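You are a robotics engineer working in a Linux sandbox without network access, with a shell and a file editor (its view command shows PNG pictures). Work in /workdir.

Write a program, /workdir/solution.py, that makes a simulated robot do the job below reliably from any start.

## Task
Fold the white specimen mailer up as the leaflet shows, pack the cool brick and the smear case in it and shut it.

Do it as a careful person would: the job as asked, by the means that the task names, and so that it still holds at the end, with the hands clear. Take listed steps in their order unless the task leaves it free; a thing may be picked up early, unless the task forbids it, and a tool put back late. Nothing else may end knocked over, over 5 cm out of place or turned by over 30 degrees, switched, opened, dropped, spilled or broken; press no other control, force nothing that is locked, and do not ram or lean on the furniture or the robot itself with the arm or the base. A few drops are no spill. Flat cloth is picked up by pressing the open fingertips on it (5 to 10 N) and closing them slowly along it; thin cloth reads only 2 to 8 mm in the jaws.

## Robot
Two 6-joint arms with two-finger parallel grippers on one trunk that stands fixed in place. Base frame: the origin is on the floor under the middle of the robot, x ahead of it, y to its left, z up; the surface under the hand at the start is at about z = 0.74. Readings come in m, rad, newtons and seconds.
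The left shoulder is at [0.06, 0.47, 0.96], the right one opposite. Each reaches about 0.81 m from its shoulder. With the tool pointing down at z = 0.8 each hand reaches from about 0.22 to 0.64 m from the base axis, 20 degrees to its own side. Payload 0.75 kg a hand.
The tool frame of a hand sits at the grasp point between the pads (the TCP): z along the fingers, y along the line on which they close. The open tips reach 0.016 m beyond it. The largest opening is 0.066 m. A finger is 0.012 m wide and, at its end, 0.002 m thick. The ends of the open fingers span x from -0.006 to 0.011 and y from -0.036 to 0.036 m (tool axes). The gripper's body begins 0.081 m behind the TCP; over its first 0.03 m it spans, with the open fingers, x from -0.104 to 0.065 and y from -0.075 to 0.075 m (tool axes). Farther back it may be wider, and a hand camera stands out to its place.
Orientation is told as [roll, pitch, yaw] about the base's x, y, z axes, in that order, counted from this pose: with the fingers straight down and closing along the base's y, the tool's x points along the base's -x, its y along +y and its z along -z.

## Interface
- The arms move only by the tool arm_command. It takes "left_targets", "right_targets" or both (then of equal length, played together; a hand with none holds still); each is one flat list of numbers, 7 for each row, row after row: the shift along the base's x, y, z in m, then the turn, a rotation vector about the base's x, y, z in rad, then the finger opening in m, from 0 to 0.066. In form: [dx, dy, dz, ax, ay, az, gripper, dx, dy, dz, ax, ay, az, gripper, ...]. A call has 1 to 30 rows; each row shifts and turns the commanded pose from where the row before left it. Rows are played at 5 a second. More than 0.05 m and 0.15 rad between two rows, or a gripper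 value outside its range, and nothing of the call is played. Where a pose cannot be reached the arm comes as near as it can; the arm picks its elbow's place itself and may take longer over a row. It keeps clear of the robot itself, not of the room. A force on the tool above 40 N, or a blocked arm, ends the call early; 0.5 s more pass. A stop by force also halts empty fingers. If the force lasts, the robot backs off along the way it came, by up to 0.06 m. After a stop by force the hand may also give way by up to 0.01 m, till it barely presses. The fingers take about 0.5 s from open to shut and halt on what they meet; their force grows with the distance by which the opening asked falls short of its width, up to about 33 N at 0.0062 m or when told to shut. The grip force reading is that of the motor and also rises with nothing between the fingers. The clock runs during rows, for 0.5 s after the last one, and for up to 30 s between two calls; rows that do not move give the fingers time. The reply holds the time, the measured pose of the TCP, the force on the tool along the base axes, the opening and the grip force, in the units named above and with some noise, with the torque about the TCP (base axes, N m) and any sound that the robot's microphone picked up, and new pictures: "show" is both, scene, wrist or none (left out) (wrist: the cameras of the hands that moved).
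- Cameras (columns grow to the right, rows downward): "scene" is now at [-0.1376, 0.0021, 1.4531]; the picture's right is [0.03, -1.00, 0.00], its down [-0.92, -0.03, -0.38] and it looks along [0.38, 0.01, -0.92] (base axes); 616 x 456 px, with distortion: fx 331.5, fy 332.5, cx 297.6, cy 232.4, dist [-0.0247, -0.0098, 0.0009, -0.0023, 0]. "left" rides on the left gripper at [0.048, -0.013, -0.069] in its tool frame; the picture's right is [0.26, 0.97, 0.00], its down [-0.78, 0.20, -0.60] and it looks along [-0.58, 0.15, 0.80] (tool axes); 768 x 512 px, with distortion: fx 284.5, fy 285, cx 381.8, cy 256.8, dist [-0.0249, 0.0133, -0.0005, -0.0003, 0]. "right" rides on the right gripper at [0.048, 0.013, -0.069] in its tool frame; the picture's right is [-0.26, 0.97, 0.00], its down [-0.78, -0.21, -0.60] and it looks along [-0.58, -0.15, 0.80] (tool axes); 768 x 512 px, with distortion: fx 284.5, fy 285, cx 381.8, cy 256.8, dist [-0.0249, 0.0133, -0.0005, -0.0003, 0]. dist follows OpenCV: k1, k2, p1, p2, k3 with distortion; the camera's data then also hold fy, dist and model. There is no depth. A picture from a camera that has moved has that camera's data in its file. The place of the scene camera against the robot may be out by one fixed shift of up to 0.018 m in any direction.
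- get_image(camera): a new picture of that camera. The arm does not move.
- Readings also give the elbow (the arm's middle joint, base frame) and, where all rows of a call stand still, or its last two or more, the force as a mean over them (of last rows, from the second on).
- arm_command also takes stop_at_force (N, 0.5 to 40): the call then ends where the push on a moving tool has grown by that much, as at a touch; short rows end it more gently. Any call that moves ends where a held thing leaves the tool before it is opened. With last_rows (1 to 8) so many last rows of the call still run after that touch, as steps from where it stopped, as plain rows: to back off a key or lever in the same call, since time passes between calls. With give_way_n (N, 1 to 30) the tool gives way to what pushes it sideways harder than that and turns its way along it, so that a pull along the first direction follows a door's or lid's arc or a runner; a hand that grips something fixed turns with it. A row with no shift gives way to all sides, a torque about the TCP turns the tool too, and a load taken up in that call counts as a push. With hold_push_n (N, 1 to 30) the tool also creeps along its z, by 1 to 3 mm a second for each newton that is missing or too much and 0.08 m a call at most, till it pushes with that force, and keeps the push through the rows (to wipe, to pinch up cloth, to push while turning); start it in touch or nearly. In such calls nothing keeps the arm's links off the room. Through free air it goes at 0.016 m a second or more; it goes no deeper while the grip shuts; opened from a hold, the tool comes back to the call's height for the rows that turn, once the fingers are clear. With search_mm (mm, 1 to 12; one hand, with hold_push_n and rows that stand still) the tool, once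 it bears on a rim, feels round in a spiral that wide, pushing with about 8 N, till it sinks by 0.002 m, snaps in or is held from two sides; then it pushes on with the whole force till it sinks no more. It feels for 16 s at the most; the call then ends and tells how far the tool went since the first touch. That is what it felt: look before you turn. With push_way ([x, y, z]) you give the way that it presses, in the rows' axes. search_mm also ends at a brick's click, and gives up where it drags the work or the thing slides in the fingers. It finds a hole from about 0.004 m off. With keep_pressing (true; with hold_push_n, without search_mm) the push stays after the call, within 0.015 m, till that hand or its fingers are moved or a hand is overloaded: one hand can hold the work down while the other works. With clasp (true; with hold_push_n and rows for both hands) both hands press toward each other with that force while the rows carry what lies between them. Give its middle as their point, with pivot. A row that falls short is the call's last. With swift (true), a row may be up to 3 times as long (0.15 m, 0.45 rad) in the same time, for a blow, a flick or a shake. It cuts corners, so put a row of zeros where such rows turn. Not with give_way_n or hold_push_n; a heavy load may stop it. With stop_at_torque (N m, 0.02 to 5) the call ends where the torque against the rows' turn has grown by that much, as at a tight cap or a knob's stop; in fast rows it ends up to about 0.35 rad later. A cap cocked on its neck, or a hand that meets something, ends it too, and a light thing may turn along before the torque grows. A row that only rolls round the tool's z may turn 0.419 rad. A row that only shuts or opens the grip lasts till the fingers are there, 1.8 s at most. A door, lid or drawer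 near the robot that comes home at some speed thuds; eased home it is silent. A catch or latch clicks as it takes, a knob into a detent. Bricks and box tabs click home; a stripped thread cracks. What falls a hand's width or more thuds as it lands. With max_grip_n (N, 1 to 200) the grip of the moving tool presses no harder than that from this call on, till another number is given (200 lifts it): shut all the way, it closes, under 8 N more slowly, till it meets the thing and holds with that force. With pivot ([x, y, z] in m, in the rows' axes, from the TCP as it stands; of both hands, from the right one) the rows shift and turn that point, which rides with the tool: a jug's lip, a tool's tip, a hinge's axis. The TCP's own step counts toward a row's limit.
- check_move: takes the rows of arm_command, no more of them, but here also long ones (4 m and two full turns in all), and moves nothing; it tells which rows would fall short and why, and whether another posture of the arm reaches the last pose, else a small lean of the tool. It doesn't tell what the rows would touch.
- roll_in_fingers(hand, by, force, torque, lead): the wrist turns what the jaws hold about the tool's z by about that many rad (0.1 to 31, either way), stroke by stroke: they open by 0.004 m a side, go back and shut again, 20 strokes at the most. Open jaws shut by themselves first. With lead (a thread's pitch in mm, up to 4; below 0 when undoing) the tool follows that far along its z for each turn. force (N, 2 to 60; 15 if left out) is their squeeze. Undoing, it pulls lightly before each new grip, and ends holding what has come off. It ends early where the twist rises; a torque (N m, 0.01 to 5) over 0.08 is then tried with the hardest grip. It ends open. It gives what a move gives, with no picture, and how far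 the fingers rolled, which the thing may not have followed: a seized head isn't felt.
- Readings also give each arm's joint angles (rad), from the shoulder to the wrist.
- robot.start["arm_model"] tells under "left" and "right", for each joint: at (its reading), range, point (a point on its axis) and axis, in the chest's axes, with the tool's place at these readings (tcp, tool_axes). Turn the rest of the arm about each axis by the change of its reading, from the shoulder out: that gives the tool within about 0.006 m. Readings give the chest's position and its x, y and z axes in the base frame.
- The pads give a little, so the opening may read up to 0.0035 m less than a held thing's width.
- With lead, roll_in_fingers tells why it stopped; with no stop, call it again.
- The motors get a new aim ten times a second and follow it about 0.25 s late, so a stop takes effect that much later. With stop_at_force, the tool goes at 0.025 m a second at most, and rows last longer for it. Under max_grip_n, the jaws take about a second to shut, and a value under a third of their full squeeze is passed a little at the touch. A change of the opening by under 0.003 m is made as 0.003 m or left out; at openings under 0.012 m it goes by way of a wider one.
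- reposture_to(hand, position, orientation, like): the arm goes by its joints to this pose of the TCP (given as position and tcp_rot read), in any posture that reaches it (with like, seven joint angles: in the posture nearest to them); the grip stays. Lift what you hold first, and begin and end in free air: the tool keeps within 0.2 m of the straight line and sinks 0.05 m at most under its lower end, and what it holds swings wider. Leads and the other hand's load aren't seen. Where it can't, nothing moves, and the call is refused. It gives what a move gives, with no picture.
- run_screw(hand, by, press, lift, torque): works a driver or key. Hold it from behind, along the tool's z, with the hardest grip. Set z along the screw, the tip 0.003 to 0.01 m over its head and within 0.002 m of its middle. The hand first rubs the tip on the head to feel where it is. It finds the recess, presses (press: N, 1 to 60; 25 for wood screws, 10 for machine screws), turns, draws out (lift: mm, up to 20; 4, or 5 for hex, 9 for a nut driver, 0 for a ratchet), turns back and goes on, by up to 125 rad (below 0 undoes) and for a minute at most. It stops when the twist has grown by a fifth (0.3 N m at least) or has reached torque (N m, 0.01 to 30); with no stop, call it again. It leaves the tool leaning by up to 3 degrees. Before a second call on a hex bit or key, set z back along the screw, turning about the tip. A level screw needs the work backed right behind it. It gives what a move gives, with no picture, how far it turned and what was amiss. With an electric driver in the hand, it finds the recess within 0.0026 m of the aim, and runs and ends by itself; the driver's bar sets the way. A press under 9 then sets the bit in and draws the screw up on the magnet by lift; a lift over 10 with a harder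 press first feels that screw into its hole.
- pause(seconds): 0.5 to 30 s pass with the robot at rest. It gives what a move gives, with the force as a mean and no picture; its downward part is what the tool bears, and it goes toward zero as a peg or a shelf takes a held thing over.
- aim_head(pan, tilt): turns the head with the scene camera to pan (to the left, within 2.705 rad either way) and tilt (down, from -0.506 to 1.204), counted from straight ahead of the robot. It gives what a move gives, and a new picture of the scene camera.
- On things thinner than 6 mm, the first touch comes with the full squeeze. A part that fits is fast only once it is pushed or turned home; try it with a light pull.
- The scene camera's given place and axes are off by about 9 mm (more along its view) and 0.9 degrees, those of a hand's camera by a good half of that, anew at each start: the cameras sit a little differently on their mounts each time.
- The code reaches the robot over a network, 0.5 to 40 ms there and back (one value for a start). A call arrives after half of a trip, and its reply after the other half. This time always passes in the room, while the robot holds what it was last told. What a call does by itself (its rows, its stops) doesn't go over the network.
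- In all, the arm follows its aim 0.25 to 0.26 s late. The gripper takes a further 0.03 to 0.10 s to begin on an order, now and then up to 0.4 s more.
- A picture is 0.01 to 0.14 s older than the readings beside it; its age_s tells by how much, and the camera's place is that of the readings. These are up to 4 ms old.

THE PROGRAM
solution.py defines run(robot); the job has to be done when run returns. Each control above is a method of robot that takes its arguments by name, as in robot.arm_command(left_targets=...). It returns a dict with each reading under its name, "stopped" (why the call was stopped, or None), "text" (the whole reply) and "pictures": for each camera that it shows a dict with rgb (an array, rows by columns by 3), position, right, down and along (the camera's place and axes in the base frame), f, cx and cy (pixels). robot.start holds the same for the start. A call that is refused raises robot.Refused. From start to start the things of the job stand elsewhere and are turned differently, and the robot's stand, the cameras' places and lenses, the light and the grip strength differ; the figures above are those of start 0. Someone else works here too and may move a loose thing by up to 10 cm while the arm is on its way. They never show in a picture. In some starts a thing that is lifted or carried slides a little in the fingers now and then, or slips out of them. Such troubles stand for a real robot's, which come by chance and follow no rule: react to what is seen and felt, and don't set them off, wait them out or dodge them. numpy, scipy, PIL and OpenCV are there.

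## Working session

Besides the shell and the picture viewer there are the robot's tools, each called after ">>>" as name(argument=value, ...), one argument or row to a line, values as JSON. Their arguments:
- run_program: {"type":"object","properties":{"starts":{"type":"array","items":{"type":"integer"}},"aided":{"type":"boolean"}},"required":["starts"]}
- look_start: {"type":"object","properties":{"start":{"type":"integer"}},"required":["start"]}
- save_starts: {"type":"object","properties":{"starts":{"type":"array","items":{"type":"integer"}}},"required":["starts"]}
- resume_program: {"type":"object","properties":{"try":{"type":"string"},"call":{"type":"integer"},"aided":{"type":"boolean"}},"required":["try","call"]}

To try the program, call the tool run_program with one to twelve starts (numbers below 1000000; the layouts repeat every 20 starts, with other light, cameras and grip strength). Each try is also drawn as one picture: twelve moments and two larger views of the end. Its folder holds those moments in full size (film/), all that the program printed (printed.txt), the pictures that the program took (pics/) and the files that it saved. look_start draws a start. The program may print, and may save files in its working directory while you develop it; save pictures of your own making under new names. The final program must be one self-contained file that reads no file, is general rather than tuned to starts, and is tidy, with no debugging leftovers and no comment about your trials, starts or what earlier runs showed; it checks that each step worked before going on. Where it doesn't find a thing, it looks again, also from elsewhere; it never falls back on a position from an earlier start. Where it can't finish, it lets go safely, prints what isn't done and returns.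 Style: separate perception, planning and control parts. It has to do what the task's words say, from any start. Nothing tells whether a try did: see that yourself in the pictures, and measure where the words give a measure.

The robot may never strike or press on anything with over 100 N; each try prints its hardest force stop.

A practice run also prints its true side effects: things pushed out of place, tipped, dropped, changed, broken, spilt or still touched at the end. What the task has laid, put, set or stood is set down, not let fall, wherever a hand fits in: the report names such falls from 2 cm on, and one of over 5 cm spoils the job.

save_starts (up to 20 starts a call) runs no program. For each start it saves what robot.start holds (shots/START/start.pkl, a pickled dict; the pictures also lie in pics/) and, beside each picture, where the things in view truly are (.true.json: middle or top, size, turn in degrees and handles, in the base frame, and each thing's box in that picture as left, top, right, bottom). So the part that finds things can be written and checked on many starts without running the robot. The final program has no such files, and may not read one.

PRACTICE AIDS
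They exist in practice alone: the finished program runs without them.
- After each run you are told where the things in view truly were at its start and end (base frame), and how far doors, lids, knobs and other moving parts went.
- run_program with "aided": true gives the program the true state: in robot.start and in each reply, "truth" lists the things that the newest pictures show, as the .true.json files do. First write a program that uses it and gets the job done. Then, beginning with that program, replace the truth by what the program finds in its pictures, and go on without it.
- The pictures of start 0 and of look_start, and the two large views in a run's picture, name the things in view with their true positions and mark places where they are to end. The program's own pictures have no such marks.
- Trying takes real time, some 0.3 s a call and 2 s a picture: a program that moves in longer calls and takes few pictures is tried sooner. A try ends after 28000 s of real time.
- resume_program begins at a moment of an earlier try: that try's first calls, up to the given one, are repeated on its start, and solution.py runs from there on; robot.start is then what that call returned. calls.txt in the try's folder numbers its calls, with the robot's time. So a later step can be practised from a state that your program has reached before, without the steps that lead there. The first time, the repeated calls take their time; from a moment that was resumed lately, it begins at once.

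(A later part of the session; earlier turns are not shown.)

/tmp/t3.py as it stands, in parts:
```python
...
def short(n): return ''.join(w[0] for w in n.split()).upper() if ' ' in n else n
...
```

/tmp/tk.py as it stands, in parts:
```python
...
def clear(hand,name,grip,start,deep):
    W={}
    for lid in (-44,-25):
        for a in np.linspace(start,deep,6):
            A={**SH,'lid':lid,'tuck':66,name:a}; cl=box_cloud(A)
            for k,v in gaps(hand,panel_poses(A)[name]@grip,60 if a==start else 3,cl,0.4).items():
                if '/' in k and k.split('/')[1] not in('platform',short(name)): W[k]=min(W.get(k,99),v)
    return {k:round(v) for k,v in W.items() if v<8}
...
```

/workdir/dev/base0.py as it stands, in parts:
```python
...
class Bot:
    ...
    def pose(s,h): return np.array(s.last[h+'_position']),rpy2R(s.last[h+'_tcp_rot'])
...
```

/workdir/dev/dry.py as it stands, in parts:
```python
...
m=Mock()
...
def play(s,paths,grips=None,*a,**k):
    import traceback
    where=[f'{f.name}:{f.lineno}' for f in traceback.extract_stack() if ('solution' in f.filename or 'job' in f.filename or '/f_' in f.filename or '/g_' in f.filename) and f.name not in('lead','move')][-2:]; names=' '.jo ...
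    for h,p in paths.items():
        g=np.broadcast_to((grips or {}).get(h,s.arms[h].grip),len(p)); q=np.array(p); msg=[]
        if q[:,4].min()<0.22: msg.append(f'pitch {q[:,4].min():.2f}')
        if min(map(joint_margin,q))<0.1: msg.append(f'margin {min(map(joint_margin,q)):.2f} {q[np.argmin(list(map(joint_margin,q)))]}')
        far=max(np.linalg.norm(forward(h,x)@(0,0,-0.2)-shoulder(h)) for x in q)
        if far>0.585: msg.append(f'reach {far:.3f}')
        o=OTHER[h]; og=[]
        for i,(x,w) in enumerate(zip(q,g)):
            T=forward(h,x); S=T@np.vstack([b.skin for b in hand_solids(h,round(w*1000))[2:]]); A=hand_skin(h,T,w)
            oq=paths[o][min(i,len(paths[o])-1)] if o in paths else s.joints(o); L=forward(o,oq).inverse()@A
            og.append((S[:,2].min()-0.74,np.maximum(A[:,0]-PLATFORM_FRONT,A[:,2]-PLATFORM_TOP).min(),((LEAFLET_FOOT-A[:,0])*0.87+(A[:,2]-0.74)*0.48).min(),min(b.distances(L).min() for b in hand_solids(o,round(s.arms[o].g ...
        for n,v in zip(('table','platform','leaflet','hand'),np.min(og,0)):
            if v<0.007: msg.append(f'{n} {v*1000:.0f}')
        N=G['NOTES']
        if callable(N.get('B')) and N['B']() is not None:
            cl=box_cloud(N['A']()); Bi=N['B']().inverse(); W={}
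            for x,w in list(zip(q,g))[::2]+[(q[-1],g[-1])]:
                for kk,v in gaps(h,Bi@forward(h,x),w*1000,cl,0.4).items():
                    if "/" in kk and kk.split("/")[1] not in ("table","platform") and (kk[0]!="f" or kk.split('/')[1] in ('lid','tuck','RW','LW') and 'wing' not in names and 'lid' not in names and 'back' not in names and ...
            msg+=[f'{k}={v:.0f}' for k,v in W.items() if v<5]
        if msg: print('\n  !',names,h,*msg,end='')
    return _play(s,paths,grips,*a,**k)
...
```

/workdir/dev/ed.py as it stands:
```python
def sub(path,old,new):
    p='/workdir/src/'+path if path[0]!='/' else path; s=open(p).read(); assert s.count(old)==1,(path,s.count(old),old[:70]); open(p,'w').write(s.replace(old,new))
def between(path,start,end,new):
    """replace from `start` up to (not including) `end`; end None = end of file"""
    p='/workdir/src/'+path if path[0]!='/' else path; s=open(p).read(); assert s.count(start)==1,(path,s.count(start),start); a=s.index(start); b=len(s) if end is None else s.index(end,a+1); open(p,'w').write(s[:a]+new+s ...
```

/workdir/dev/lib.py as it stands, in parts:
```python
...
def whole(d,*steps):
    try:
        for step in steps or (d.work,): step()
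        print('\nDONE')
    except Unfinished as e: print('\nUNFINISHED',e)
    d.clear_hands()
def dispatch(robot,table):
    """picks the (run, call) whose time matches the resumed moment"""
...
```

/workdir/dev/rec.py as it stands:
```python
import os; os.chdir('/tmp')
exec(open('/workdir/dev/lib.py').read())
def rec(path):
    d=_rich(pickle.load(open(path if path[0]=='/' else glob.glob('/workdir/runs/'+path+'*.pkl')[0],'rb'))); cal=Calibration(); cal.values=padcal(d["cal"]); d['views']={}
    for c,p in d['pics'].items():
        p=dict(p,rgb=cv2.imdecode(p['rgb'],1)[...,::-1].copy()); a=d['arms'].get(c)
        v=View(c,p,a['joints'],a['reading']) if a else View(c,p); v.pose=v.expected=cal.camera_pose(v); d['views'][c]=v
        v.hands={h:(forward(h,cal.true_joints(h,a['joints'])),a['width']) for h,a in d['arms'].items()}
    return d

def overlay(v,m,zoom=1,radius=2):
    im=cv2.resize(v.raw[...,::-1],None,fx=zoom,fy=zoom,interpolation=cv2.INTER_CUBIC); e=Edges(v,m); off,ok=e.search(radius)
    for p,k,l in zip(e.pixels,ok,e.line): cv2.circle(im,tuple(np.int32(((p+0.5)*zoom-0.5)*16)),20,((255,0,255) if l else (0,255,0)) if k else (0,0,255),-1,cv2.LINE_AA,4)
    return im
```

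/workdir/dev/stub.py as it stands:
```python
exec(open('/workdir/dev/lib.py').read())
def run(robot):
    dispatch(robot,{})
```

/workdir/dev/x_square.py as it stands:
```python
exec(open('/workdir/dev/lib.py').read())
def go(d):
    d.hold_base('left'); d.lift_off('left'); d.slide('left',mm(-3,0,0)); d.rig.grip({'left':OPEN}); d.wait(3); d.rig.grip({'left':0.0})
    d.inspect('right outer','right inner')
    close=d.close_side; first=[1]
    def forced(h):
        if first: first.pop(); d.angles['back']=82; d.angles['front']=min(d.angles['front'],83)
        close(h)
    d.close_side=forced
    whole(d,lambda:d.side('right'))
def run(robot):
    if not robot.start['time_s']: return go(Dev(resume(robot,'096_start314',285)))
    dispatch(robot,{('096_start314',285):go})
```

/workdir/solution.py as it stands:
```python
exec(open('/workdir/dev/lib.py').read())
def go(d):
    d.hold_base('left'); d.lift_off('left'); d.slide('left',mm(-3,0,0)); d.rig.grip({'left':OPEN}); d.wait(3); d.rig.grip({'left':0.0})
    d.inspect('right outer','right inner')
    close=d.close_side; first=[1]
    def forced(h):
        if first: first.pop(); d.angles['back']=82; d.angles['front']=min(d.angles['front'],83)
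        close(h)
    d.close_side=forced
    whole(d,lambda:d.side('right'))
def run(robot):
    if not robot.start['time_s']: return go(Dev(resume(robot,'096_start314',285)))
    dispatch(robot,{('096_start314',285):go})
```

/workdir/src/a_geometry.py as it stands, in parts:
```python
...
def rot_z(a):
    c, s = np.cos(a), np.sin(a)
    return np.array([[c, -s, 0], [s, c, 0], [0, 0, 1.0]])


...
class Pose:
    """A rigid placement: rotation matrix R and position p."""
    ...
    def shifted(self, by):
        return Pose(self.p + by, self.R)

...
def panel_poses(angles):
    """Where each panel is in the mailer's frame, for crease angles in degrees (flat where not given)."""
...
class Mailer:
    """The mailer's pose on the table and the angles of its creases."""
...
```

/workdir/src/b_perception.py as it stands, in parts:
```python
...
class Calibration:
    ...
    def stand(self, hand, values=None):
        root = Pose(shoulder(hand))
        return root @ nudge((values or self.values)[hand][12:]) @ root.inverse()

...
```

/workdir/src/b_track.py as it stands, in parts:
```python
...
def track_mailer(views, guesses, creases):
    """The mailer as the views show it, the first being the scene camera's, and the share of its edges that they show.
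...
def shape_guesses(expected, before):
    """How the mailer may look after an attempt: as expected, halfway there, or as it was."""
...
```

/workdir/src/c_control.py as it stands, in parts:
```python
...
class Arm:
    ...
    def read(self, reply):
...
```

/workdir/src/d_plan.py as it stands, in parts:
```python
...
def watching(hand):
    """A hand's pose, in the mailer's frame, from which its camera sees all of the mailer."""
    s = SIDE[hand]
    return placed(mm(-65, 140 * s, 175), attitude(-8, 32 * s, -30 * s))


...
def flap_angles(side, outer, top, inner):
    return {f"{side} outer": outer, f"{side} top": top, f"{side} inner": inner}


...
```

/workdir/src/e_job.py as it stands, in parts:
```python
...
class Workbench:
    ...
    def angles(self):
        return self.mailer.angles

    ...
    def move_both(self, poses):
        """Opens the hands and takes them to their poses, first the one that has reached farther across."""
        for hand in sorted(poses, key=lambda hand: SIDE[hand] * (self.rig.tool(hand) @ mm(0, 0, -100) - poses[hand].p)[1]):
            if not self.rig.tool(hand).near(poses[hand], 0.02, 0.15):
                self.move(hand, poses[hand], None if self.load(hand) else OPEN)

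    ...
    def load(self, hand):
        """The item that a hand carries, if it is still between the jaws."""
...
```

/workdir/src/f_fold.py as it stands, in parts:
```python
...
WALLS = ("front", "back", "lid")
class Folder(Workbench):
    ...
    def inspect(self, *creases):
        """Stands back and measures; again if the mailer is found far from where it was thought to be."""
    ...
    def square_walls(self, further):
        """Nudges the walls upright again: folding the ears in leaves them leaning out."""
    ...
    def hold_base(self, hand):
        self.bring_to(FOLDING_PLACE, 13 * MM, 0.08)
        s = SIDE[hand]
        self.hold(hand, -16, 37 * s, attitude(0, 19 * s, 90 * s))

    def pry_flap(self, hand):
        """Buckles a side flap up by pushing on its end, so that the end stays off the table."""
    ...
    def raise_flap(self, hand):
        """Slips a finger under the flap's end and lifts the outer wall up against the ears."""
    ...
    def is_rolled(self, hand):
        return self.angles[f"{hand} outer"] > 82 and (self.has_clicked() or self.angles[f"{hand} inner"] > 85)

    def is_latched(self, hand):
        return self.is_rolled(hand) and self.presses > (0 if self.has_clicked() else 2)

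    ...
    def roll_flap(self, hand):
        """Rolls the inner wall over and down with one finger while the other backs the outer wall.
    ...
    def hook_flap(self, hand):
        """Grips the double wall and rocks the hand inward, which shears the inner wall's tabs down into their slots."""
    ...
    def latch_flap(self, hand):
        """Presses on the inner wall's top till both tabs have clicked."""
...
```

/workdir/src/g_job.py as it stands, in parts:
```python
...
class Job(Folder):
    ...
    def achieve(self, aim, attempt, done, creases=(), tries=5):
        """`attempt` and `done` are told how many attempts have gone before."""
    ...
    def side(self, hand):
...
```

```bash
cd /workdir && python3 - <<'E'
exec(open('/workdir/dev/ed.py').read())
sub('/workdir/dev/dry.py',"g=np.broadcast_to((grips or {}).get(h,s.arms[h].grip),len(p)); q=np.array(p); msg=[]","g0=np.atleast_1d((grips or {}).get(h,s.arms[h].grip)); g=np.pad(g0,(0,len(p)-len(g0)),'edge'); q=np.array(p); msg=[f'late {len(g0)}/{len(p)}'] if 1<len(g0)<len(p) else []")
E
cp dev/stub.py solution.py && python3 dev/dry.py 2>&1 | grep -E "late|hand|platform|leaflet|table|margin|pitch|reach |dry|Error|line|UNF|DONE"; cp dev/x_square.py solution.py; python3 dev/dry.py 2>&1 | cut -c1-200 | head -50
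```

```text
  ! hold:206 land:183 left platform 5
  ! land:186 press:180 left platform 4
  ! crease_front:167 lift_off:230 left platform 4
  ! stand_back:120 move_both:117 left late 7/22
  ! stand_back:120 move_both:117 left late 7/22
  ! stand_back:120 move_both:117 left late 7/22
  ! stand_back:120 move_both:117 right late 7/22
  ! stand_back:120 move_both:117 right late 7/22
  ! stand_back:120 move_both:117 right late 7/22
  ! <lambda>:80 shut_lid:557 left platform -2
DONE
dry ok 387 calls 8.6 s

  ! stand_back:120 move_both:117 left late 7/22
@294 raise right wall:
  ! stand_back:120 move_both:117 left late 7/21
@308 latch right wall:
  ! roll_flap:387 roll:369 right body/RI=4 cam/RI=-11
  ! stand_back:120 move_both:117 left late 7/21
@365 latch right wall AGAIN:
DONE
dry ok 87 calls 2.0 s
```

>>> resume_program(
  try="096_start314",
  call=285,
  aided=true,
)

```text
start 314: the program ran to its end; ended at 957 s after 97 calls; force stops 0; side effects: none; picture: runs/102_start314/film.png
truly, at the start (base frame, m): white specimen mailer middle [0.302, 0.115, 0.741], turned -104.0 degrees; cool brick middle [0.361, 0.418, 0.748], turned -9.0 degrees; white specimen mailer inside top [0.306, 0.114, 0.743], turned -104.0 degrees; smear case middle [0.296, -0.358, 0.748], turned -58.0 degrees; white specimen mailer left inner wall middle [0.347, 0.302, 0.741], turned to 0.0 degrees (shut 90.0, open 0.0); white specimen mailer left wall top middle [0.339, 0.271, 0.741], turned to 0.0 degrees (shut 90.0, open 0.0); white specimen mailer right wall top middle [0.264, -0.04, 0.741], turned to 0.0 degrees (shut 90.0, open 0.0); white specimen mailer right outer wall middle [0.272, -0.009, 0.741], turned to -0.0 degrees (shut 90.0, open 0.0); white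 specimen mailer left back ear middle [0.412, 0.212, 0.741], turned to 0.0 degrees (shut 90.0, open 0.0); white specimen mailer right inner wall middle [0.257, -0.071, 0.741], turned to 0.0 degrees (shut 90.0, open 0.0); white specimen mailer right back ear middle [0.356, -0.021, 0.741], turned to 0.0 degrees (shut 90.0, open 0.0); white specimen mailer left outer wall middle [0.332, 0.239, 0.741], turned to -0.0 degrees (shut 90.0, open 0.0); white specimen mailer right front ear middle [0.192, 0.018, 0.741], turned to -0.0 degrees (shut 90.0, open 0.0); white specimen mailer left lid wing middle [0.493, 0.181, 0.741], turned to 0.0 degrees (shut 90.0, open 0.0); white specimen mailer right lid wing middle [0.442, -0.03, 0.741], turned to 0.0 degrees (shut 90.0, open 0.0); white specimen mailer back wall middle [0.385, 0.095, 0.741], turned to -0.0 degrees (shut 90.0, open 0.0)
truly, at the end (base frame, m): white specimen mailer middle [0.405, 0.007, 0.741], turned -88.0 degrees; cool brick middle [0.361, 0.418, 0.748], turned -9.0 degrees; white specimen mailer inside top [0.409, 0.007, 0.743], turned -88.0 degrees; smear case middle [0.296, -0.358, 0.748], turned -58.0 degrees; white specimen mailer left inner wall middle [0.398, 0.198, 0.743], turned to 0.3 degrees (shut 90.0, open 0.0); white specimen mailer left wall top middle [0.399, 0.166, 0.742], turned to -0.3 degrees (shut 90.0, open 0.0); white specimen mailer left lid wing middle [0.49, 0.118, 0.846], turned to -0.0 degrees (shut 90.0, open 0.0); white specimen mailer left outer wall middle [0.4, 0.134, 0.742], turned to 0.7 degrees (shut 90.0, open 0.0); white specimen mailer left front ear middle [0.369, 0.1, 0.77], turned to 90.6 degrees (shut 90.0, open 0.0); white specimen mailer right wall top middle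 [0.409, -0.089, 0.799], turned to 93.3 degrees (shut 90.0, open 0.0); white specimen mailer right lid wing middle [0.498, -0.098, 0.847], turned to 1.4 degrees (shut 90.0, open 0.0); white specimen mailer right front ear middle [0.376, -0.09, 0.77], turned to 89.5 degrees (shut 90.0, open 0.0); white specimen mailer left back ear middle [0.434, 0.102, 0.77], turned to 90.4 degrees (shut 90.0, open 0.0); white specimen mailer right outer wall middle [0.409, -0.092, 0.771], turned to 89.5 degrees (shut 90.0, open 0.0); white specimen mailer right inner wall middle [0.408, -0.085, 0.771], turned to 86.0 degrees (shut 90.0, open 0.0); white specimen mailer right back ear middle [0.441, -0.087, 0.77], turned to 89.5 degrees (shut 90.0, open 0.0)
truly, parts that move: white specimen mailer left inner wall turns from 90 (shut) to 0 (open) degrees: 0 at the start, 0 to 1.8 on the way, 0.3 at the end; white specimen mailer left wall top turns from 90 (shut) to 0 (open) degrees: 0 at the start, -0.4 to 1 on the way, -0.3 at the end; white specimen mailer right wall top turns from 90 (shut) to 0 (open) degrees: 0 at the start, 0 to 99 on the way, 93.3 at the end; white specimen mailer right outer wall turns from 90 (shut) to 0 (open) degrees: -0 at the start, -0 to 90.5 on the way, 89.5 at the end; white specimen mailer left back ear turns from 90 (shut) to 0 (open) degrees: 0 at the start, -59.9 to 151.9 on the way, 90.4 at the end; white specimen mailer right inner wall turns from 90 (shut) to 0 (open) degrees: 0 at the start, -0.7 to 108.7 on the way, 86 at the end; white specimen mailer right back ear turns from 90 (shut) to 0 (open) degrees: 0 at the start, -59.9 to 152 on the way, 89.5 at the end; white specimen mailer left outer wall turns from 90 (shut) to 0 (open) degrees: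 -0 at the start, -3.6 to 1.6 on the way, 0.7 at the end
resumed ('096_start314', 285)
 z 0.3, #298 405 3 2° RO=-1 RI=9 c0.84;
@298 raise right wall: z 0.2, #316 406 3 2° front=80 back=87 lid=-30 RO=50 RI=12;
@316 latch right wall: z -0.1, #336 406 2 2° front=88 back=89 lid=-29; z 0.2, squared 89/98/32 F17, half 89/98/57 F4, gripped 90/71/109 F-1, <360 click, click> #367 407 7 2° front=87 back=88 lid=-31 RO=90 RI=100;
@367 latch right wall AGAIN: z -3.1, #380 407 7 2° front=88 back=89 lid=-32 RO=90 RI=97;
DONE
```

```bash
cd /workdir && cp -r src snaps/s081 && grep -h "Setback" runs/0[789]*/printed.txt | sed 's/.*Setback while trying to//' | cut -c1-110 | sort | uniq -c | sort -rn | head -30; grep -l "was moved" runs/*/printed.txt; grep -ohE "#[0-9]+ [0-9]{2,3}mm [0-9]+°" runs/0[89]*/printed.txt | awk '{print $2,$3}' | sort -n | tail -15 | tr '\n' ';'
```

```text
     16  set the cool brick aside: the left hand cannot get at the cool brick
     10  crease the back wall: the left hand cannot reach [0.44 0.07 0.78]
      8  set the cool brick aside: the left hand fell short
      8  crease the back wall: the mailer was moved
      3  pack the cool brick: the cool brick is not in the jaws
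      3  crease the back wall: the mailer is not to be seen
      2  set the smear case aside: the smear case is not in the jaws
      2  fold the tuck flap: the right hand does not hold the card
      1  set the cool brick aside: the left hand finds no grip on the cool brick
      1  set the cool brick aside: the cool brick is not in the jaws
      1  pack the smear case: the smear case is not in the jaws
      1  pack the smear case: the mailer was moved
      1  pack the cool brick: the mailer was moved
      1  pack the cool brick: the left hand finds no grip on the cool brick
      1  latch the right wall: the right hand fell short
      1  latch the right wall: stopped in row 2 (right hand): the force on the tool passed its limit at 49 N (the read
      1  latch the right wall: stopped in row 2 (right hand): the force on the tool passed its limit at 47 N (the read
      1  latch the right wall: stopped in row 2 (right hand): the force on the tool passed its limit at 46 N (the read
      1  latch the right wall: stopped in row 2 (right hand): the force on the tool passed its limit at 44 N (the read
      1  latch the right wall: stopped in row 1 (left hand): the force on the tool passed its limit at 40 N (the readi
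      1  fold the tuck flap: the right hand cannot reach [ 0.56 -0.1   0.93]
      1  crease the back wall: the right hand does not hold the card
runs/079_start16/printed.txt
runs/086_start14/printed.txt
13mm 6°;33mm 84°;35mm 82°;55mm 1°;56mm 1°;56mm 1°;58mm 1°;58mm 5°;59mm 0°;60mm 2°;60mm 2°;135mm 6°;
```

```bash
cd /workdir && grep -E "#[0-9]+ [3-9][0-9]mm|#[0-9]+ 1[0-9][0-9]mm" runs/0[89]*/printed.txt | cut -c1-260; echo; cut -c1-220 runs/079_start16/printed.txt | head -14; echo; grep -n "moved" runs/086_start14/printed.txt | cut -c1-300; cat runs/095_*/printed.txt | sort | uniq -c
```

```text
runs/082_start8/printed.txt:@52 set cool brick aside: z -3.6, #63 135mm 6°;Setback while trying to set the cool brick aside: the left hand cannot get at the cool brick
runs/086_start10/printed.txt:@512 pack smear case: #514 35mm 82°; #516 0mm 0°; z 0.4, #523 2mm 0°; #529 396 1 -3°; z 2.1, #538 3mm 1°; #542 397 0 -3° front=89 back=90 lid=-35;
runs/086_start8/printed.txt:@52 set cool brick aside: #54 1mm 1°; z -0.9, #61 59mm 0°; #64 1mm 0°; z -0.8, #71 56mm 1°; #74 0mm 2°; z 0.1, #81 60mm 2°; #84 1mm 2°; z -0.9,Setback while trying to set the cool brick aside: the left hand finds no grip on the cool
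runs/086_start8/printed.txt:@547 pack cool brick: #549 60mm 2°; #552 0mm 1°; z -1.5, #560 56mm 1°; #563 2mm 3°; z -0.7, #570 58mm 1°; #573 1mm 1°; z -2.1, #581 55mm 1°;Setback while trying to pack the cool brick: the left hand finds no grip on the cool brick
runs/086_start8/printed.txt:@585 pack cool brick AGAIN: #587 1mm 5°; z -0.4, #594 58mm 5°; #597 1mm 5°; z -2.6, #605 4mm 0°; #611 406 0 -1°; z -0.1, #619 1mm 1°; #623 406 3 -2° front=89 back=90 lid=-24;
runs/094_start210/printed.txt:@482 pack smear case: #484 33mm 84°; #486 3mm 0°; z -1.5, #495 4mm 0°; #501 405 -1 -2°; z 1.7, #510 5mm 0°; #514 405 -2 -2° front=89 back=90 lid=-33;

resumed ('071_start16', 447)

@447 latch right wall: z -0.3,
#454 astride [  -5.2 -125.8   56. ] F[-3. -2.  2.] w53.7 back=90.0 front=83.0 LBE=92.2 LFE=90.4 RBE=89.5 RFE=89.0 RI=65.3 RO=51.7 RT=40.2 RW=1.4 n12 [405, 4, 741] -93.0 

#456 upright [ -7.3 -73.8  58. ] F[-4. -7.  1.] w54.1 RFE=90.0 RO=90.4 n12 [405, 4, 741] -93.0 

#458 down [ -3.2 -92.2   8.2] F[ 4.  4. -2.] w13.6 RI=110.8 RT=64.5 n12 [406, 5, 741] -93.0 

#464 rocked [ -6.8 -98.1  31.9] F[-3. -5. 14.] w14.3 front=82.2 lid=-34.0 RI=112.4 RT=67.5 n12 [405, 4, 741] -93.0 
 #471 403 16 -5° front=82 back=88 lid=-34 RO=52 RI=61;
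@471 latch right wall AGAIN: z -0.2,
#478 astride [  -6.2 -125.5   56.6] F[-2. -1.  2.] w53.7 back=87.8 RFE=87.0 RI=69.9 RO=51.8 RT=40.2 n12 [408, 14, 741] -95.0 


7:@100 crease back wall AGAIN:Setback while trying to crease the back wall: the mailer was moved
9:@108 crease back wall AGAIN:Setback while trying to crease the back wall: the mailer was moved
11:@116 crease back wall AGAIN:Setback while trying to crease the back wall: the mailer was moved
13:@124 crease back wall AGAIN:Setback while trying to crease the back wall: the mailer was moved
15:@132 crease back wall AGAIN:Setback while trying to crease the back wall: the mailer was moved
17:@140 crease back wall AGAIN:Setback while trying to crease the back wall: the mailer was moved
19:@148 crease back wall AGAIN:Setback while trying to crease the back wall: the mailer was moved
21:@156 crease back wall AGAIN:Setback while trying to crease the back wall: the mailer was moved
      1 Not done: could not fold the back wall up, nor what comes after it.
      1 Not done: could not latch the right wall, nor what comes after it.
      1 Setback while trying to pack the cool brick: the cool brick is not in the jaws
      1 Setback while trying to pack the smear case: the smear case is not in the jaws
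      1 Setback while trying to set the cool brick aside: the cool brick is not in the jaws
     10 The mailer is folded, packed and shut.
```

```bash
cd /workdir && grep -oE "^@[0-9]+ [a-zA-Z ]+" runs/094_start212/printed.txt | tr '\n' ';'; cat > dev/x_shove.py <<'E'
exec(open('/workdir/dev/lib.py').read())
def shove(d,dx,dy,turn):
    old=d.mailer.pose; goal=old.shifted((dx,dy,0))@Pose(R=rot_z(np.radians(turn)))
    (d.drag if d.angles['left outer']<10 else d.carry)(goal)
    d.move_both({h:old@watching(h) for h in HANDS}); d.mailer.pose=old; print('shoved')
def A(d): shove(d,0.02,0.09,10); whole(d,d.walls)
def B(d): shove(d,-0.05,-0.08,-8); whole(d,d.ears)
def C(d): shove(d,0.0,0.09,0); whole(d,lambda:d.side('right'))
def run(robot):
    dispatch(robot,{('096_start314',145):A,('096_start314',203):B,('096_start314',303):C})
E
cp dev/x_shove.py solution.py
```

```text
@0 find mailer;@52 find cool brick;@53 find smear case;@54 set smear case aside;@68 crease back wall;@125 crease front wall;@159 fold back wall up;@186 fold front wall up;@217 fold left ears in;@240 fold right ears in;@262 stand walls upright;@282 lift right flap;@300 raise right wall;@318 latch right wall;@349 latch right wall AGAIN;@362 lift left flap;@380 raise left wall;@398 latch left wall;@443 latch left wall AGAIN;@456 pack cool brick;@476 pack smear case;@496 fold tuck flap;@530 fold right wing in;@557 fold left wing in;@585 shut lid;
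```

>>> resume_program(
  try="096_start314",
  call=145,
  aided=true,
)

```text
start 314: the program ran to its end; ended at 520 s after 77 calls; force stops 0; side effects: none; picture: runs/103_start314/film.png
truly, at the start (base frame, m): white specimen mailer middle [0.302, 0.115, 0.741], turned -104.0 degrees; cool brick middle [0.361, 0.418, 0.748], turned -9.0 degrees; white specimen mailer inside top [0.306, 0.114, 0.743], turned -104.0 degrees; smear case middle [0.296, -0.358, 0.748], turned -58.0 degrees; white specimen mailer left inner wall middle [0.347, 0.302, 0.741], turned to 0.0 degrees (shut 90.0, open 0.0); white specimen mailer left wall top middle [0.339, 0.271, 0.741], turned to 0.0 degrees (shut 90.0, open 0.0); white specimen mailer right wall top middle [0.264, -0.04, 0.741], turned to 0.0 degrees (shut 90.0, open 0.0); white specimen mailer right outer wall middle [0.272, -0.009, 0.741], turned to -0.0 degrees (shut 90.0, open 0.0); white specimen mailer left back ear middle [0.412, 0.212, 0.741], turned to 0.0 degrees (shut 90.0, open 0.0); white specimen mailer right inner wall middle [0.257, -0.071, 0.741], turned to 0.0 degrees (shut 90.0, open 0.0); white specimen mailer right back ear middle [0.356, -0.021, 0.741], turned to 0.0 degrees (shut 90.0, open 0.0); white specimen mailer left outer wall middle [0.332, 0.239, 0.741], turned to -0.0 degrees (shut 90.0, open 0.0); white specimen mailer right front ear middle [0.192, 0.018, 0.741], turned to -0.0 degrees (shut 90.0, open 0.0); white specimen mailer left lid wing middle [0.493, 0.181, 0.741], turned to 0.0 degrees (shut 90.0, open 0.0); white specimen mailer right lid wing middle [0.442, -0.03, 0.741], turned to 0.0 degrees (shut 90.0, open 0.0); white specimen mailer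 back wall middle [0.385, 0.095, 0.741], turned to -0.0 degrees (shut 90.0, open 0.0)
truly, at the end (base frame, m): white specimen mailer middle [0.405, 0.003, 0.742], turned -93.0 degrees; cool brick middle [0.361, 0.418, 0.748], turned -9.0 degrees; white specimen mailer inside top [0.409, 0.003, 0.743], turned -93.0 degrees; smear case middle [0.296, -0.358, 0.748], turned -58.0 degrees; white specimen mailer left inner wall middle [0.413, 0.195, 0.741], turned to 0.3 degrees (shut 90.0, open 0.0); white specimen mailer right inner wall middle [0.396, -0.188, 0.742], turned to -0.0 degrees (shut 90.0, open 0.0); white specimen mailer left front ear middle [0.347, 0.125, 0.769], turned to -11.0 degrees (shut 90.0, open 0.0); white specimen mailer left wall top middle [0.412, 0.163, 0.742], turned to -0.3 degrees (shut 90.0, open 0.0); white specimen mailer right wall top middle [0.397, -0.156, 0.742], turned to 0.1 degrees (shut 90.0, open 0.0); white specimen mailer right front ear middle [0.337, -0.113, 0.769], turned to -11.0 degrees (shut 90.0, open 0.0); white specimen mailer right lid wing middle [0.486, -0.109, 0.847], turned to -1.4 degrees (shut 90.0, open 0.0); white specimen mailer left lid wing middle [0.495, 0.108, 0.847], turned to -0.0 degrees (shut 90.0, open 0.0); white specimen mailer left outer wall middle [0.41, 0.131, 0.742], turned to 0.0 degrees (shut 90.0, open 0.0); white specimen mailer right outer wall middle [0.399, -0.124, 0.742], turned to 0.0 degrees (shut 90.0, open 0.0); white specimen mailer right back ear middle [0.471, -0.115, 0.769], turned to -37.3 degrees (shut 90.0, open 0.0); white specimen mailer left back ear middle [0.481, 0.115, 0.769], turned to -37.3 degrees (shut 90.0, open 0.0)
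truly, parts that move: white specimen mailer left inner wall turns from 90 (shut) to 0 (open) degrees: 0 at the start, 0 to 1.7 on the way, 0.3 at the end; white specimen mailer left wall top turns from 90 (shut) to 0 (open) degrees: 0 at the start, -0.4 to 0.9 on the way, -0.3 at the end; white specimen mailer right wall top turns from 90 (shut) to 0 (open) degrees: 0 at the start, 0 to 0.1 on the way, 0.1 at the end; white specimen mailer right outer wall turns from 90 (shut) to 0 (open) degrees: -0 at the start, -0 to 1.8 on the way, 0 at the end; white specimen mailer left back ear turns from 90 (shut) to 0 (open) degrees: 0 at the start, -67.9 to 0 on the way, -37.3 at the end; white specimen mailer right inner wall turns from 90 (shut) to 0 (open) degrees: 0 at the start, 0 to 0 on the way, -0 at the end; white specimen mailer right back ear turns from 90 (shut) to 0 (open) degrees: 0 at the start, -67.9 to 0 on the way, -37.3 at the end; white specimen mailer left outer wall turns from 90 (shut) to 0 (open) degrees: -0 at the start, -3.3 to 1.6 on the way, 0 at the end
resumed ('096_start314', 145)
 z -0.3 -0.7,shoved

@154 fold back wall up:Setback while trying to fold the back wall up: the mailer was moved
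 #162 428 92 7° front=34 back=34 lid=0 LBE=-1 RBE=-0;
@162 fold back wall up AGAIN: z -0.4 -0.6, #174 412 6 -0°; z -0.2, #201 405 5 -2° front=34 back=89 lid=-31 LBE=-38 RBE=-37;
@201 fold front wall up: z -0.3, #220 406 4 -2° front=87 back=89 lid=-31 LFE=-11 LBE=-38 RFE=-11 RBE=-38;
DONE
```

>>> resume_program(
  try="096_start314",
  call=203,
  aided=true,
)

```text
start 314: the program ran to its end; ended at 764 s after 95 calls; force stops 0; side effects: none; picture: runs/104_start314/film.png
truly, at the start (base frame, m): white specimen mailer middle [0.302, 0.115, 0.741], turned -104.0 degrees; cool brick middle [0.361, 0.418, 0.748], turned -9.0 degrees; white specimen mailer inside top [0.306, 0.114, 0.743], turned -104.0 degrees; smear case middle [0.296, -0.358, 0.748], turned -58.0 degrees; white specimen mailer left inner wall middle [0.347, 0.302, 0.741], turned to 0.0 degrees (shut 90.0, open 0.0); white specimen mailer left wall top middle [0.339, 0.271, 0.741], turned to 0.0 degrees (shut 90.0, open 0.0); white specimen mailer right wall top middle [0.264, -0.04, 0.741], turned to 0.0 degrees (shut 90.0, open 0.0); white specimen mailer right outer wall middle [0.272, -0.009, 0.741], turned to -0.0 degrees (shut 90.0, open 0.0); white specimen mailer left back ear middle [0.412, 0.212, 0.741], turned to 0.0 degrees (shut 90.0, open 0.0); white specimen mailer right inner wall middle [0.257, -0.071, 0.741], turned to 0.0 degrees (shut 90.0, open 0.0); white specimen mailer right back ear middle [0.356, -0.021, 0.741], turned to 0.0 degrees (shut 90.0, open 0.0); white specimen mailer left outer wall middle [0.332, 0.239, 0.741], turned to -0.0 degrees (shut 90.0, open 0.0); white specimen mailer right front ear middle [0.192, 0.018, 0.741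], turned to -0.0 degrees (shut 90.0, open 0.0); white specimen mailer left lid wing middle [0.493, 0.181, 0.741], turned to 0.0 degrees (shut 90.0, open 0.0); white specimen mailer right lid wing middle [0.442, -0.03, 0.741], turned to 0.0 degrees (shut 90.0, open 0.0); white specimen mailer back wall middle [0.385, 0.095, 0.741], turned to -0.0 degrees (shut 90.0, open 0.0)
truly, at the end (base frame, m): white specimen mailer middle [0.406, -0.005, 0.742], turned -90.0 degrees; cool brick middle [0.361, 0.418, 0.748], turned -9.0 degrees; white specimen mailer inside top [0.41, -0.005, 0.743], turned -90.0 degrees; smear case middle [0.296, -0.358, 0.748], turned -58.0 degrees; white specimen mailer right inner wall middle [0.407, -0.197, 0.742], turned to -0.0 degrees (shut 90.0, open 0.0); white specimen mailer left inner wall middle [0.405, 0.186, 0.742], turned to 0.4 degrees (shut 90.0, open 0.0); white specimen mailer right wall top middle [0.407, -0.165, 0.742], turned to 0.2 degrees (shut 90.0, open 0.0); white specimen mailer left wall top middle [0.405, 0.155, 0.742], turned to -0.4 degrees (shut 90.0, open 0.0); white specimen mailer right lid wing middle [0.493, -0.113, 0.848], turned to 1.5 degrees (shut 90.0, open 0.0); white specimen mailer left lid wing middle [0.492, 0.103, 0.847], turned to -0.0 degrees (shut 90.0, open 0.0); white specimen mailer right front ear middle [0.374, -0.1, 0.77], turned to 91.3 degrees (shut 90.0, open 0.0); white specimen mailer right outer wall middle [0.407, -0.133, 0.741], turned to 0.0 degrees (shut 90.0, open 0.0); white specimen mailer left outer wall middle [0.405, 0.122, 0.742], turned to 0.0 degrees (shut 90.0, open 0.0); white specimen mailer left front ear middle [0.373, 0.088, 0.77], turned to 93.9 degrees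 (shut 90.0, open 0.0); white specimen mailer right back ear middle [0.439, -0.099, 0.77], turned to 91.3 degrees (shut 90.0, open 0.0); white specimen mailer left back ear middle [0.438, 0.089, 0.77], turned to 91.7 degrees (shut 90.0, open 0.0)
truly, parts that move: white specimen mailer left inner wall turns from 90 (shut) to 0 (open) degrees: 0 at the start, 0 to 1.8 on the way, 0.4 at the end; white specimen mailer left wall top turns from 90 (shut) to 0 (open) degrees: 0 at the start, -0.4 to 1 on the way, -0.4 at the end; white specimen mailer right wall top turns from 90 (shut) to 0 (open) degrees: 0 at the start, 0 to 0.2 on the way, 0.2 at the end; white specimen mailer right outer wall turns from 90 (shut) to 0 (open) degrees: -0 at the start, -0 to 0.9 on the way, 0 at the end; white specimen mailer left back ear turns from 90 (shut) to 0 (open) degrees: 0 at the start, -59.9 to 153.8 on the way, 91.7 at the end; white specimen mailer right inner wall turns from 90 (shut) to 0 (open) degrees: 0 at the start, 0 to 0 on the way, -0 at the end; white specimen mailer right back ear turns from 90 (shut) to 0 (open) degrees: 0 at the start, -59.9 to 153.3 on the way, 91.3 at the end; white specimen mailer left outer wall turns from 90 (shut) to 0 (open) degrees: -0 at the start, -3.6 to 1.2 on the way, 0 at the end
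resumed ('096_start314', 203)
 z -0.3 -0.4,shoved

@212 fold left ears in:Setback while trying to fold the left ears in: the mailer was moved
 #220 393 -83 -0° front=87 back=76 lid=-36 LFE=-13 LBE=-23;
@220 fold left ears in AGAIN: z -0.1 -0.5, #232 406 -5 1°; z -0.3, #254 407 -4 1° front=78 back=78 lid=-35 LFE=92 LBE=91;
@254 fold right ears in: z 0.1, #276 407 -4 1° front=85 back=80 lid=-35 RFE=90 RBE=90;
@276 stand walls upright: z -0.1, #296 407 -5 1° front=88 back=88 lid=-29;
DONE
```

>>> resume_program(
  try="096_start314",
  call=303,
  aided=true,
)

```text
start 314: the program ran to its end; ended at 1941 s after 451 calls; force stops 3, the hardest at 52 N; side effects: none; picture: runs/105_start314/film.png
truly, at the start (base frame, m): white specimen mailer middle [0.302, 0.115, 0.741], turned -104.0 degrees; cool brick middle [0.361, 0.418, 0.748], turned -9.0 degrees; white specimen mailer inside top [0.306, 0.114, 0.743], turned -104.0 degrees; smear case middle [0.296, -0.358, 0.748], turned -58.0 degrees; white specimen mailer left inner wall middle [0.347, 0.302, 0.741], turned to 0.0 degrees (shut 90.0, open 0.0); white specimen mailer left wall top middle [0.339, 0.271, 0.741], turned to 0.0 degrees (shut 90.0, open 0.0); white specimen mailer right wall top middle [0.264, -0.04, 0.741], turned to 0.0 degrees (shut 90.0, open 0.0); white specimen mailer right outer wall middle [0.272, -0.009, 0.741], turned to -0.0 degrees (shut 90.0, open 0.0); white specimen mailer left back ear middle [0.412, 0.212, 0.741], turned to 0.0 degrees (shut 90.0, open 0.0); white specimen mailer right inner wall middle [0.257, -0.071, 0.741], turned to 0.0 degrees (shut 90.0, open 0.0); white specimen mailer right back ear middle [0.356, -0.021, 0.741],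 turned to 0.0 degrees (shut 90.0, open 0.0); white specimen mailer left outer wall middle [0.332, 0.239, 0.741], turned to -0.0 degrees (shut 90.0, open 0.0); white specimen mailer right front ear middle [0.192, 0.018, 0.741], turned to -0.0 degrees (shut 90.0, open 0.0); white specimen mailer left lid wing middle [0.493, 0.181, 0.741], turned to 0.0 degrees (shut 90.0, open 0.0); white specimen mailer right lid wing middle [0.442, -0.03, 0.741], turned to 0.0 degrees (shut 90.0, open 0.0); white specimen mailer back wall middle [0.385, 0.095, 0.741], turned to -0.0 degrees (shut 90.0, open 0.0)
truly, at the end (base frame, m): white specimen mailer middle [0.408, 0.008, 0.741], turned -86.0 degrees; cool brick middle [0.361, 0.418, 0.748], turned -9.0 degrees; white specimen mailer inside top [0.412, 0.009, 0.743], turned -86.0 degrees; smear case middle [0.296, -0.358, 0.748], turned -58.0 degrees; white specimen mailer left inner wall middle [0.394, 0.2, 0.742], turned to 0.4 degrees (shut 90.0, open 0.0); white specimen mailer right inner wall middle [0.421, -0.181, 0.76], turned to -0.5 degrees (shut 90.0, open 0.0); white specimen mailer left wall top middle [0.396, 0.168, 0.742], turned to -0.4 degrees (shut 90.0, open 0.0); white specimen mailer left lid wing middle [0.488, 0.123, 0.847], turned to -0.0 degrees (shut 90.0, open 0.0); white specimen mailer right wall top middle [0.419, -0.15, 0.754], turned to 0.1 degrees (shut 90.0, open 0.0); white specimen mailer left outer wall middle [0.399, 0.136, 0.742], turned to 0.1 degrees (shut 90.0, open 0.0); white specimen mailer left front ear middle [0.369, 0.101, 0.77], turned to 90.2 degrees (shut 90.0, open 0.0); white specimen mailer right front ear middle [0.382, -0.093, 0.77], turned to 80.0 degrees (shut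 90.0, open 0.0); white specimen mailer left back ear middle [0.433, 0.105, 0.77], turned to 90.0 degrees (shut 90.0, open 0.0); white specimen mailer right outer wall middle [0.417, -0.118, 0.747], turned to 11.3 degrees (shut 90.0, open 0.0); white specimen mailer right lid wing middle [0.503, -0.093, 0.847], turned to 1.4 degrees (shut 90.0, open 0.0); white specimen mailer right back ear middle [0.448, -0.087, 0.77], turned to 82.3 degrees (shut 90.0, open 0.0)
truly, parts that move: white specimen mailer left inner wall turns from 90 (shut) to 0 (open) degrees: 0 at the start, 0 to 0.7 on the way, 0.4 at the end; white specimen mailer left wall top turns from 90 (shut) to 0 (open) degrees: 0 at the start, -0.4 to 0.8 on the way, -0.4 at the end; white specimen mailer right wall top turns from 90 (shut) to 0 (open) degrees: 0 at the start, -9.1 to 45.3 on the way, 0.1 at the end; white specimen mailer right outer wall turns from 90 (shut) to 0 (open) degrees: -0 at the start, -0 to 90.5 on the way, 11.3 at the end; white specimen mailer left back ear turns from 90 (shut) to 0 (open) degrees: 0 at the start, 0 to 90.4 on the way, 90 at the end; white specimen mailer right inner wall turns from 90 (shut) to 0 (open) degrees: 0 at the start, -5.1 to 11.5 on the way, -0.5 at the end; white specimen mailer right back ear turns from 90 (shut) to 0 (open) degrees: 0 at the start, 0 to 90.6 on the way, 82.3 at the end; white specimen mailer left outer wall turns from 90 (shut) to 0 (open) degrees: -0 at the start, -0.9 to 3.6 on the way, 0.1 at the end
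 wall:Setback while trying to latch the right wall: the mailer was moved
 #323 408 103 -0° front=79 back=86 lid=-32 RO=17 RI=14 c0.83; #328 408 103 -1° front=79 back=86 lid=-32 RO=17 RI=14;
@328 latch right wall AGAIN: z -0.5 -0.1, #340 409 5 -1°; z -0.3, #360 409 4 -1° front=88 back=89 lid=-30; z 0.2, squared -0/8/-5 F16, half 33/4/-4 F-5, gripped 22/12/-1 F-0, #408 406 7 -5° front=80 back=88 lid=-31 RO=10 RI=8;
@408 latch right wall AGAIN: z -0.1 -0.5, #420 404 4 1°; z -0.2, #434 404 4 1° front=88 back=87 lid=-31; z 0.2, squared -0/6/-3 F17, half 35/-2/-2 F-5, gripped 22/0/-1 F-0, #482 395 1 -0° front=89 back=83 lid=-32 RO=11 RI=1;
@482 latch right wall AGAIN: z 0.0, squared -0/1/-1 F18, <496 rslip> half 34/-2/-2 F-5, gripped 22/-1/-1 F-0, #531 377 -6 -6° front=88 back=81 lid=-32 RO=11 RI=-0;
@531 latch right wall AGAIN: z 0.1 -0.6, #543 403 0 -3°; z -0.2, #559 403 1 -3° front=88 back=88 lid=-29; z 0.1, squared -0/1/-1 F18, half 35/-3/-2 F-5, gripped 22/-2/-2 F0, <593 rslip> #608 391 -3 -8° front=88 back=79 lid=-32 RO=10 RI=0;
@608 latch right wall AGAIN: z -0.4 -0.4, #620 402 2 -2°; z -0.2, #636 402 2 -2° front=88 back=88 lid=-29; z 0.1, <646 stopped in row 25 (right hand): the force on the tool passed its limit at 47 N (the readings are from after the stop)>Setback while trying to latch the right wall: stopped in row 25 (right hand): the force on the tool passed its limit at 47 N (the readings are from after the stop)
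 #653 402 2 -2° front=88 back=88 lid=-30 RO=10 RI=1;
@653 latch right wall AGAIN: z -0.0, <663 stopped in row 25 (right hand): the force on the tool passed its limit at 45 N (the readings are from after the stop)>Setback while trying to latch the right wall: stopped in row 25 (right hand): the force on the tool passed its limit at 45 N (the readings are from after the stop)
 #670 403 1 -2° front=88 back=88 lid=-30 RO=10 RI=1;
@670 latch right wall AGAIN: z 0.2, squared -0/1/0 F17, half 36/-5/-2 F-5, gripped 51/-5/-2 F-5, #719 408 10 5° front=88 back=82 lid=-33 RO=10 RI=1;
@719 latch right wall AGAIN: z -0.2, #735 408 10 5° front=88 back=89 lid=-29; z 0.1, <745 stopped in row 25 (right hand): the force on the tool passed its limit at 52 N (the readings are from after the stop)>Setback while trying to latch the right wall: stopped in row 25 (right hand): the force on the tool passed its limit at 52 N (the readings are from after the stop)
 #752 409 9 4° front=89 back=88 lid=-30 RO=10 RI=1;
UNFINISHED latch the right wall
```

```bash
cd /workdir && python3 - <<'E'
exec(open('/workdir/dev/ed.py').read())
between('g_job.py','    def side(self, hand):','    def packing','''    def side(self, hand):
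        self.achieve(f"make the {hand} wall", lambda _: self.advance_flap(hand), lambda _: self.is_latched(hand),
                     (*WALLS, f"{hand} outer", f"{hand} inner"), tries=16)
        self.angles.update(flap_angles(hand, 90, 88, 92))

''')
between('f_fold.py','    def close_side(self, hand):','    def roll_flap','''    def advance_flap(self, hand):
        """Does what a side flap needs next, by how it is seen to stand."""
        end = panel_poses(self.angles)[f"{hand} inner"] @ (0, SIDE[hand] * INNER_END, 0)
        if self.is_rolled(hand):
            self.latch_flap(hand)
        elif self.angles[f"{hand} outer"] > 25:
            self.close_side(hand)
        elif end[2] > 7 * MM:
            self.raise_flap(hand)
        else:
            self.pry_flap(hand)

    def close_side(self, hand):
        """Rolls a raised flap in over the ears, which stand too high for that on a wall that leans out."""
        self.presses = 0
        self.rig.sounds.clear()
        if self.angles["left outer"] < 10 and (self.angles["front"] < 85 or self.angles["back"] < 83):
            self.square_walls(0)
            self.inspect(*WALLS)
        self.hold_base(OTHER[hand])
        self.roll_flap(hand)
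        self.hook_flap(hand)

''')
E
cp dev/stub.py solution.py && python3 dev/dry.py 2>&1 | grep -E "hand|platform|leaflet|table|margin|pitch|reach |dry|Error|line|UNF|DONE"
cat > dev/vside.py <<'E'
"""side measurements with the walls measured too"""
import sys,time
exec(open('/workdir/dev/rec.py').read())
from multiprocessing import Pool
def one(f):
    d=rec(f); V=[d['views'][c] for c in ('scene','left','right') if c in d['views']]
    out=f[14:-4]; m0=Mailer(d['prior']['pose'],d['prior']['angles'])
    C=list({*d['creases'],*WALLS}); m,cert=track_mailer(V,shape_guesses(m0,d['before']),C)
    return out+' '+' '.join(f"{short(c)}={m.angles[c]:.0f}"+(f"({m.angles[c]-d['A'][c]:+.0f})" if c in d['A'] and abs(m.angles[c]-d['A'][c])>1.5 and 'inner' not in c else '') for c in sorted(C,key=CREASES.index))+f" c{cert:.2f} {((m.pose.p-d['B'].p)[:2]*1000).round(1)}"
files=[]
for f in sorted(glob.glob('/workdir/runs/'+sys.argv[1]+'/m_*.pkl')):
    d=pickle.load(open(f,'rb'))
    if len(d['creases'])==2 and any('outer' in c for c in d['creases']): files.append(f)
with Pool(2) as p:
    for o in p.map(one,files): print(o)
E
OMP_NUM_THREADS=1 timeout 570 python3 dev/vside.py '09[46]*'
```

```text
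  ! hold:206 land:183 left platform 5
  ! land:186 press:180 left platform 4
  ! crease_front:167 lift_off:230 left platform 4
  ! <lambda>:73 shut_lid:567 left platform -2
DONE
dry ok 387 calls 8.5 s
094_start201/m_318 front=83 back=84 lid=-27 RO=-1 RI=11 c0.92 [ 2.5 -3.6]
094_start201/m_336 front=80 back=83 lid=-27 RO=49 RI=13 c0.91 [ 2.2 -3.6]
094_start201/m_399 front=88 back=89 lid=-29 LO=-1 LI=12 c0.91 [ 2.2 -3.3]
094_start201/m_417 front=88 back=89 lid=-29 LO=48 LI=15 c0.89 [ 2.7 -3.5]
094_start207/m_335 front=84 back=88 lid=-32 RO=-1 RI=10 c0.93 [-2.8  3.6]
094_start207/m_353 front=83 back=88 lid=-32 RO=50 RI=13 c0.92 [-2.8  3.3]
094_start207/m_415 front=88 back=88 lid=-33 LO=4 LI=1 c0.92 [-2.8  3. ]
094_start207/m_433 front=88 back=88 lid=-33 LO=50 LI=11 c0.92 [-2.7  3.4]
094_start208/m_341 front=83 back=92 lid=-34 RO=-1(-2) RI=11 c0.93 [-3.5  3.8]
094_start208/m_359 front=81 back=92 lid=-33 RO=49 RI=14 c0.90 [-3.3  4. ]
094_start208/m_422 front=88 back=92 lid=-35 LO=-1 LI=6 c0.93 [-3.2  4.1]
094_start208/m_440 front=88 back=91 lid=-35 LO=49 LI=12 c0.89 [-3.2  4.2]
094_start210/m_319 front=82 back=86 lid=-30 RO=-1 RI=12 c0.91 [-1.  -0.4]
094_start210/m_337 front=82 back=86 lid=-29 RO=50 RI=13 c0.91 [-0.5 -0.8]
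094_start210/m_399 front=88 back=88 lid=-31 LO=5 LI=2 c0.91 [-0.7 -0.6]
094_start210/m_417 front=88 back=88 lid=-30 LO=50 LI=12 c0.89 [-0.7 -0.6]
094_start212/m_300 front=82 back=87 lid=-31 RO=-1 RI=12 c0.93 [ 1.7 -0.6]
094_start212/m_318 front=82 back=87 lid=-31 RO=49 RI=15 c0.90 [ 1.5 -0.8]
094_start212/m_380 front=88 back=89 lid=-32 LO=2 LI=1 c0.91 [ 1.6 -1.1]
094_start212/m_398 front=88 back=88 lid=-33 LO=50 LI=12 c0.90 [ 1.8 -0.9]
094_start213/m_348 front=82 back=88 lid=-32 RO=-2(-2) RI=11 c0.93 [-1.1  1.8]
094_start213/m_366 front=82 back=88 lid=-31 RO=50 RI=13 c0.92 [-1.1  1.6]
094_start213/m_429 front=88 back=89 lid=-33 LO=4 LI=1 c0.91 [-0.9  1.4]
094_start213/m_447 front=88 back=89 lid=-33 LO=50 LI=11 c0.90 [-0.8  1.5]
094_start215/m_329 front=82 back=85 lid=-30 RO=-1 RI=11 c0.94 [-0.7  1.6]
094_start215/m_347 front=80 back=85 lid=-30 RO=49 RI=14 c0.91 [-0.6  1.8]
094_start215/m_410 front=88 back=88 lid=-32 LO=3 LI=1 c0.91 [-0.4  1.4]
094_start215/m_428 front=88 back=88 lid=-32 LO=50 LI=11 c0.90 [-0.5  1.7]
094_start216/m_301 front=85 back=85 lid=-30 RO=-2(-2) RI=12 c0.96 [-5.2  3.2]
094_start216/m_319 front=82 back=85 lid=-30 RO=49 RI=14 c0.93 [-5.2  2.7]
094_start216/m_383 front=88 back=88 lid=-31 LO=-1 LI=6 c0.92 [-5.   2.8]
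094_start216/m_401 front=88 back=88 lid=-31 LO=50 LI=12 c0.92 [-4.9  3.1]
096_start302/m_342 front=84 back=89 lid=-30 RO=-3(-3) RI=11 c0.87 [-6.6 -0.6]
096_start302/m_360 front=83 back=89 lid=-30 RO=49 RI=13 c0.87 [-6.5 -0.8]
096_start314/m_285 front=83 back=88 lid=-31 RO=-1 RI=9 c0.94 [1.7 0.3]
096_start314/m_303 front=82 back=87 lid=-30 RO=50 RI=12 c0.93 [1.5 0.2]
```

```bash
cd /workdir && python3 - <<'E'
exec(open('/workdir/dev/ed.py').read())
sub('/workdir/dev/x_shove.py',"def run(robot):","""def Dd(d): shove(d,-0.03,0.09,10); whole(d,d.packing)
def E(d): shove(d,0.03,-0.09,-10); whole(d,d.closing)
def run(robot):""")
sub('/workdir/dev/x_shove.py',"303):C}","303):C,('094_start212',476):Dd,('094_start212',585):E}")
E
cp dev/x_shove.py solution.py
```

```text
(no output)
```

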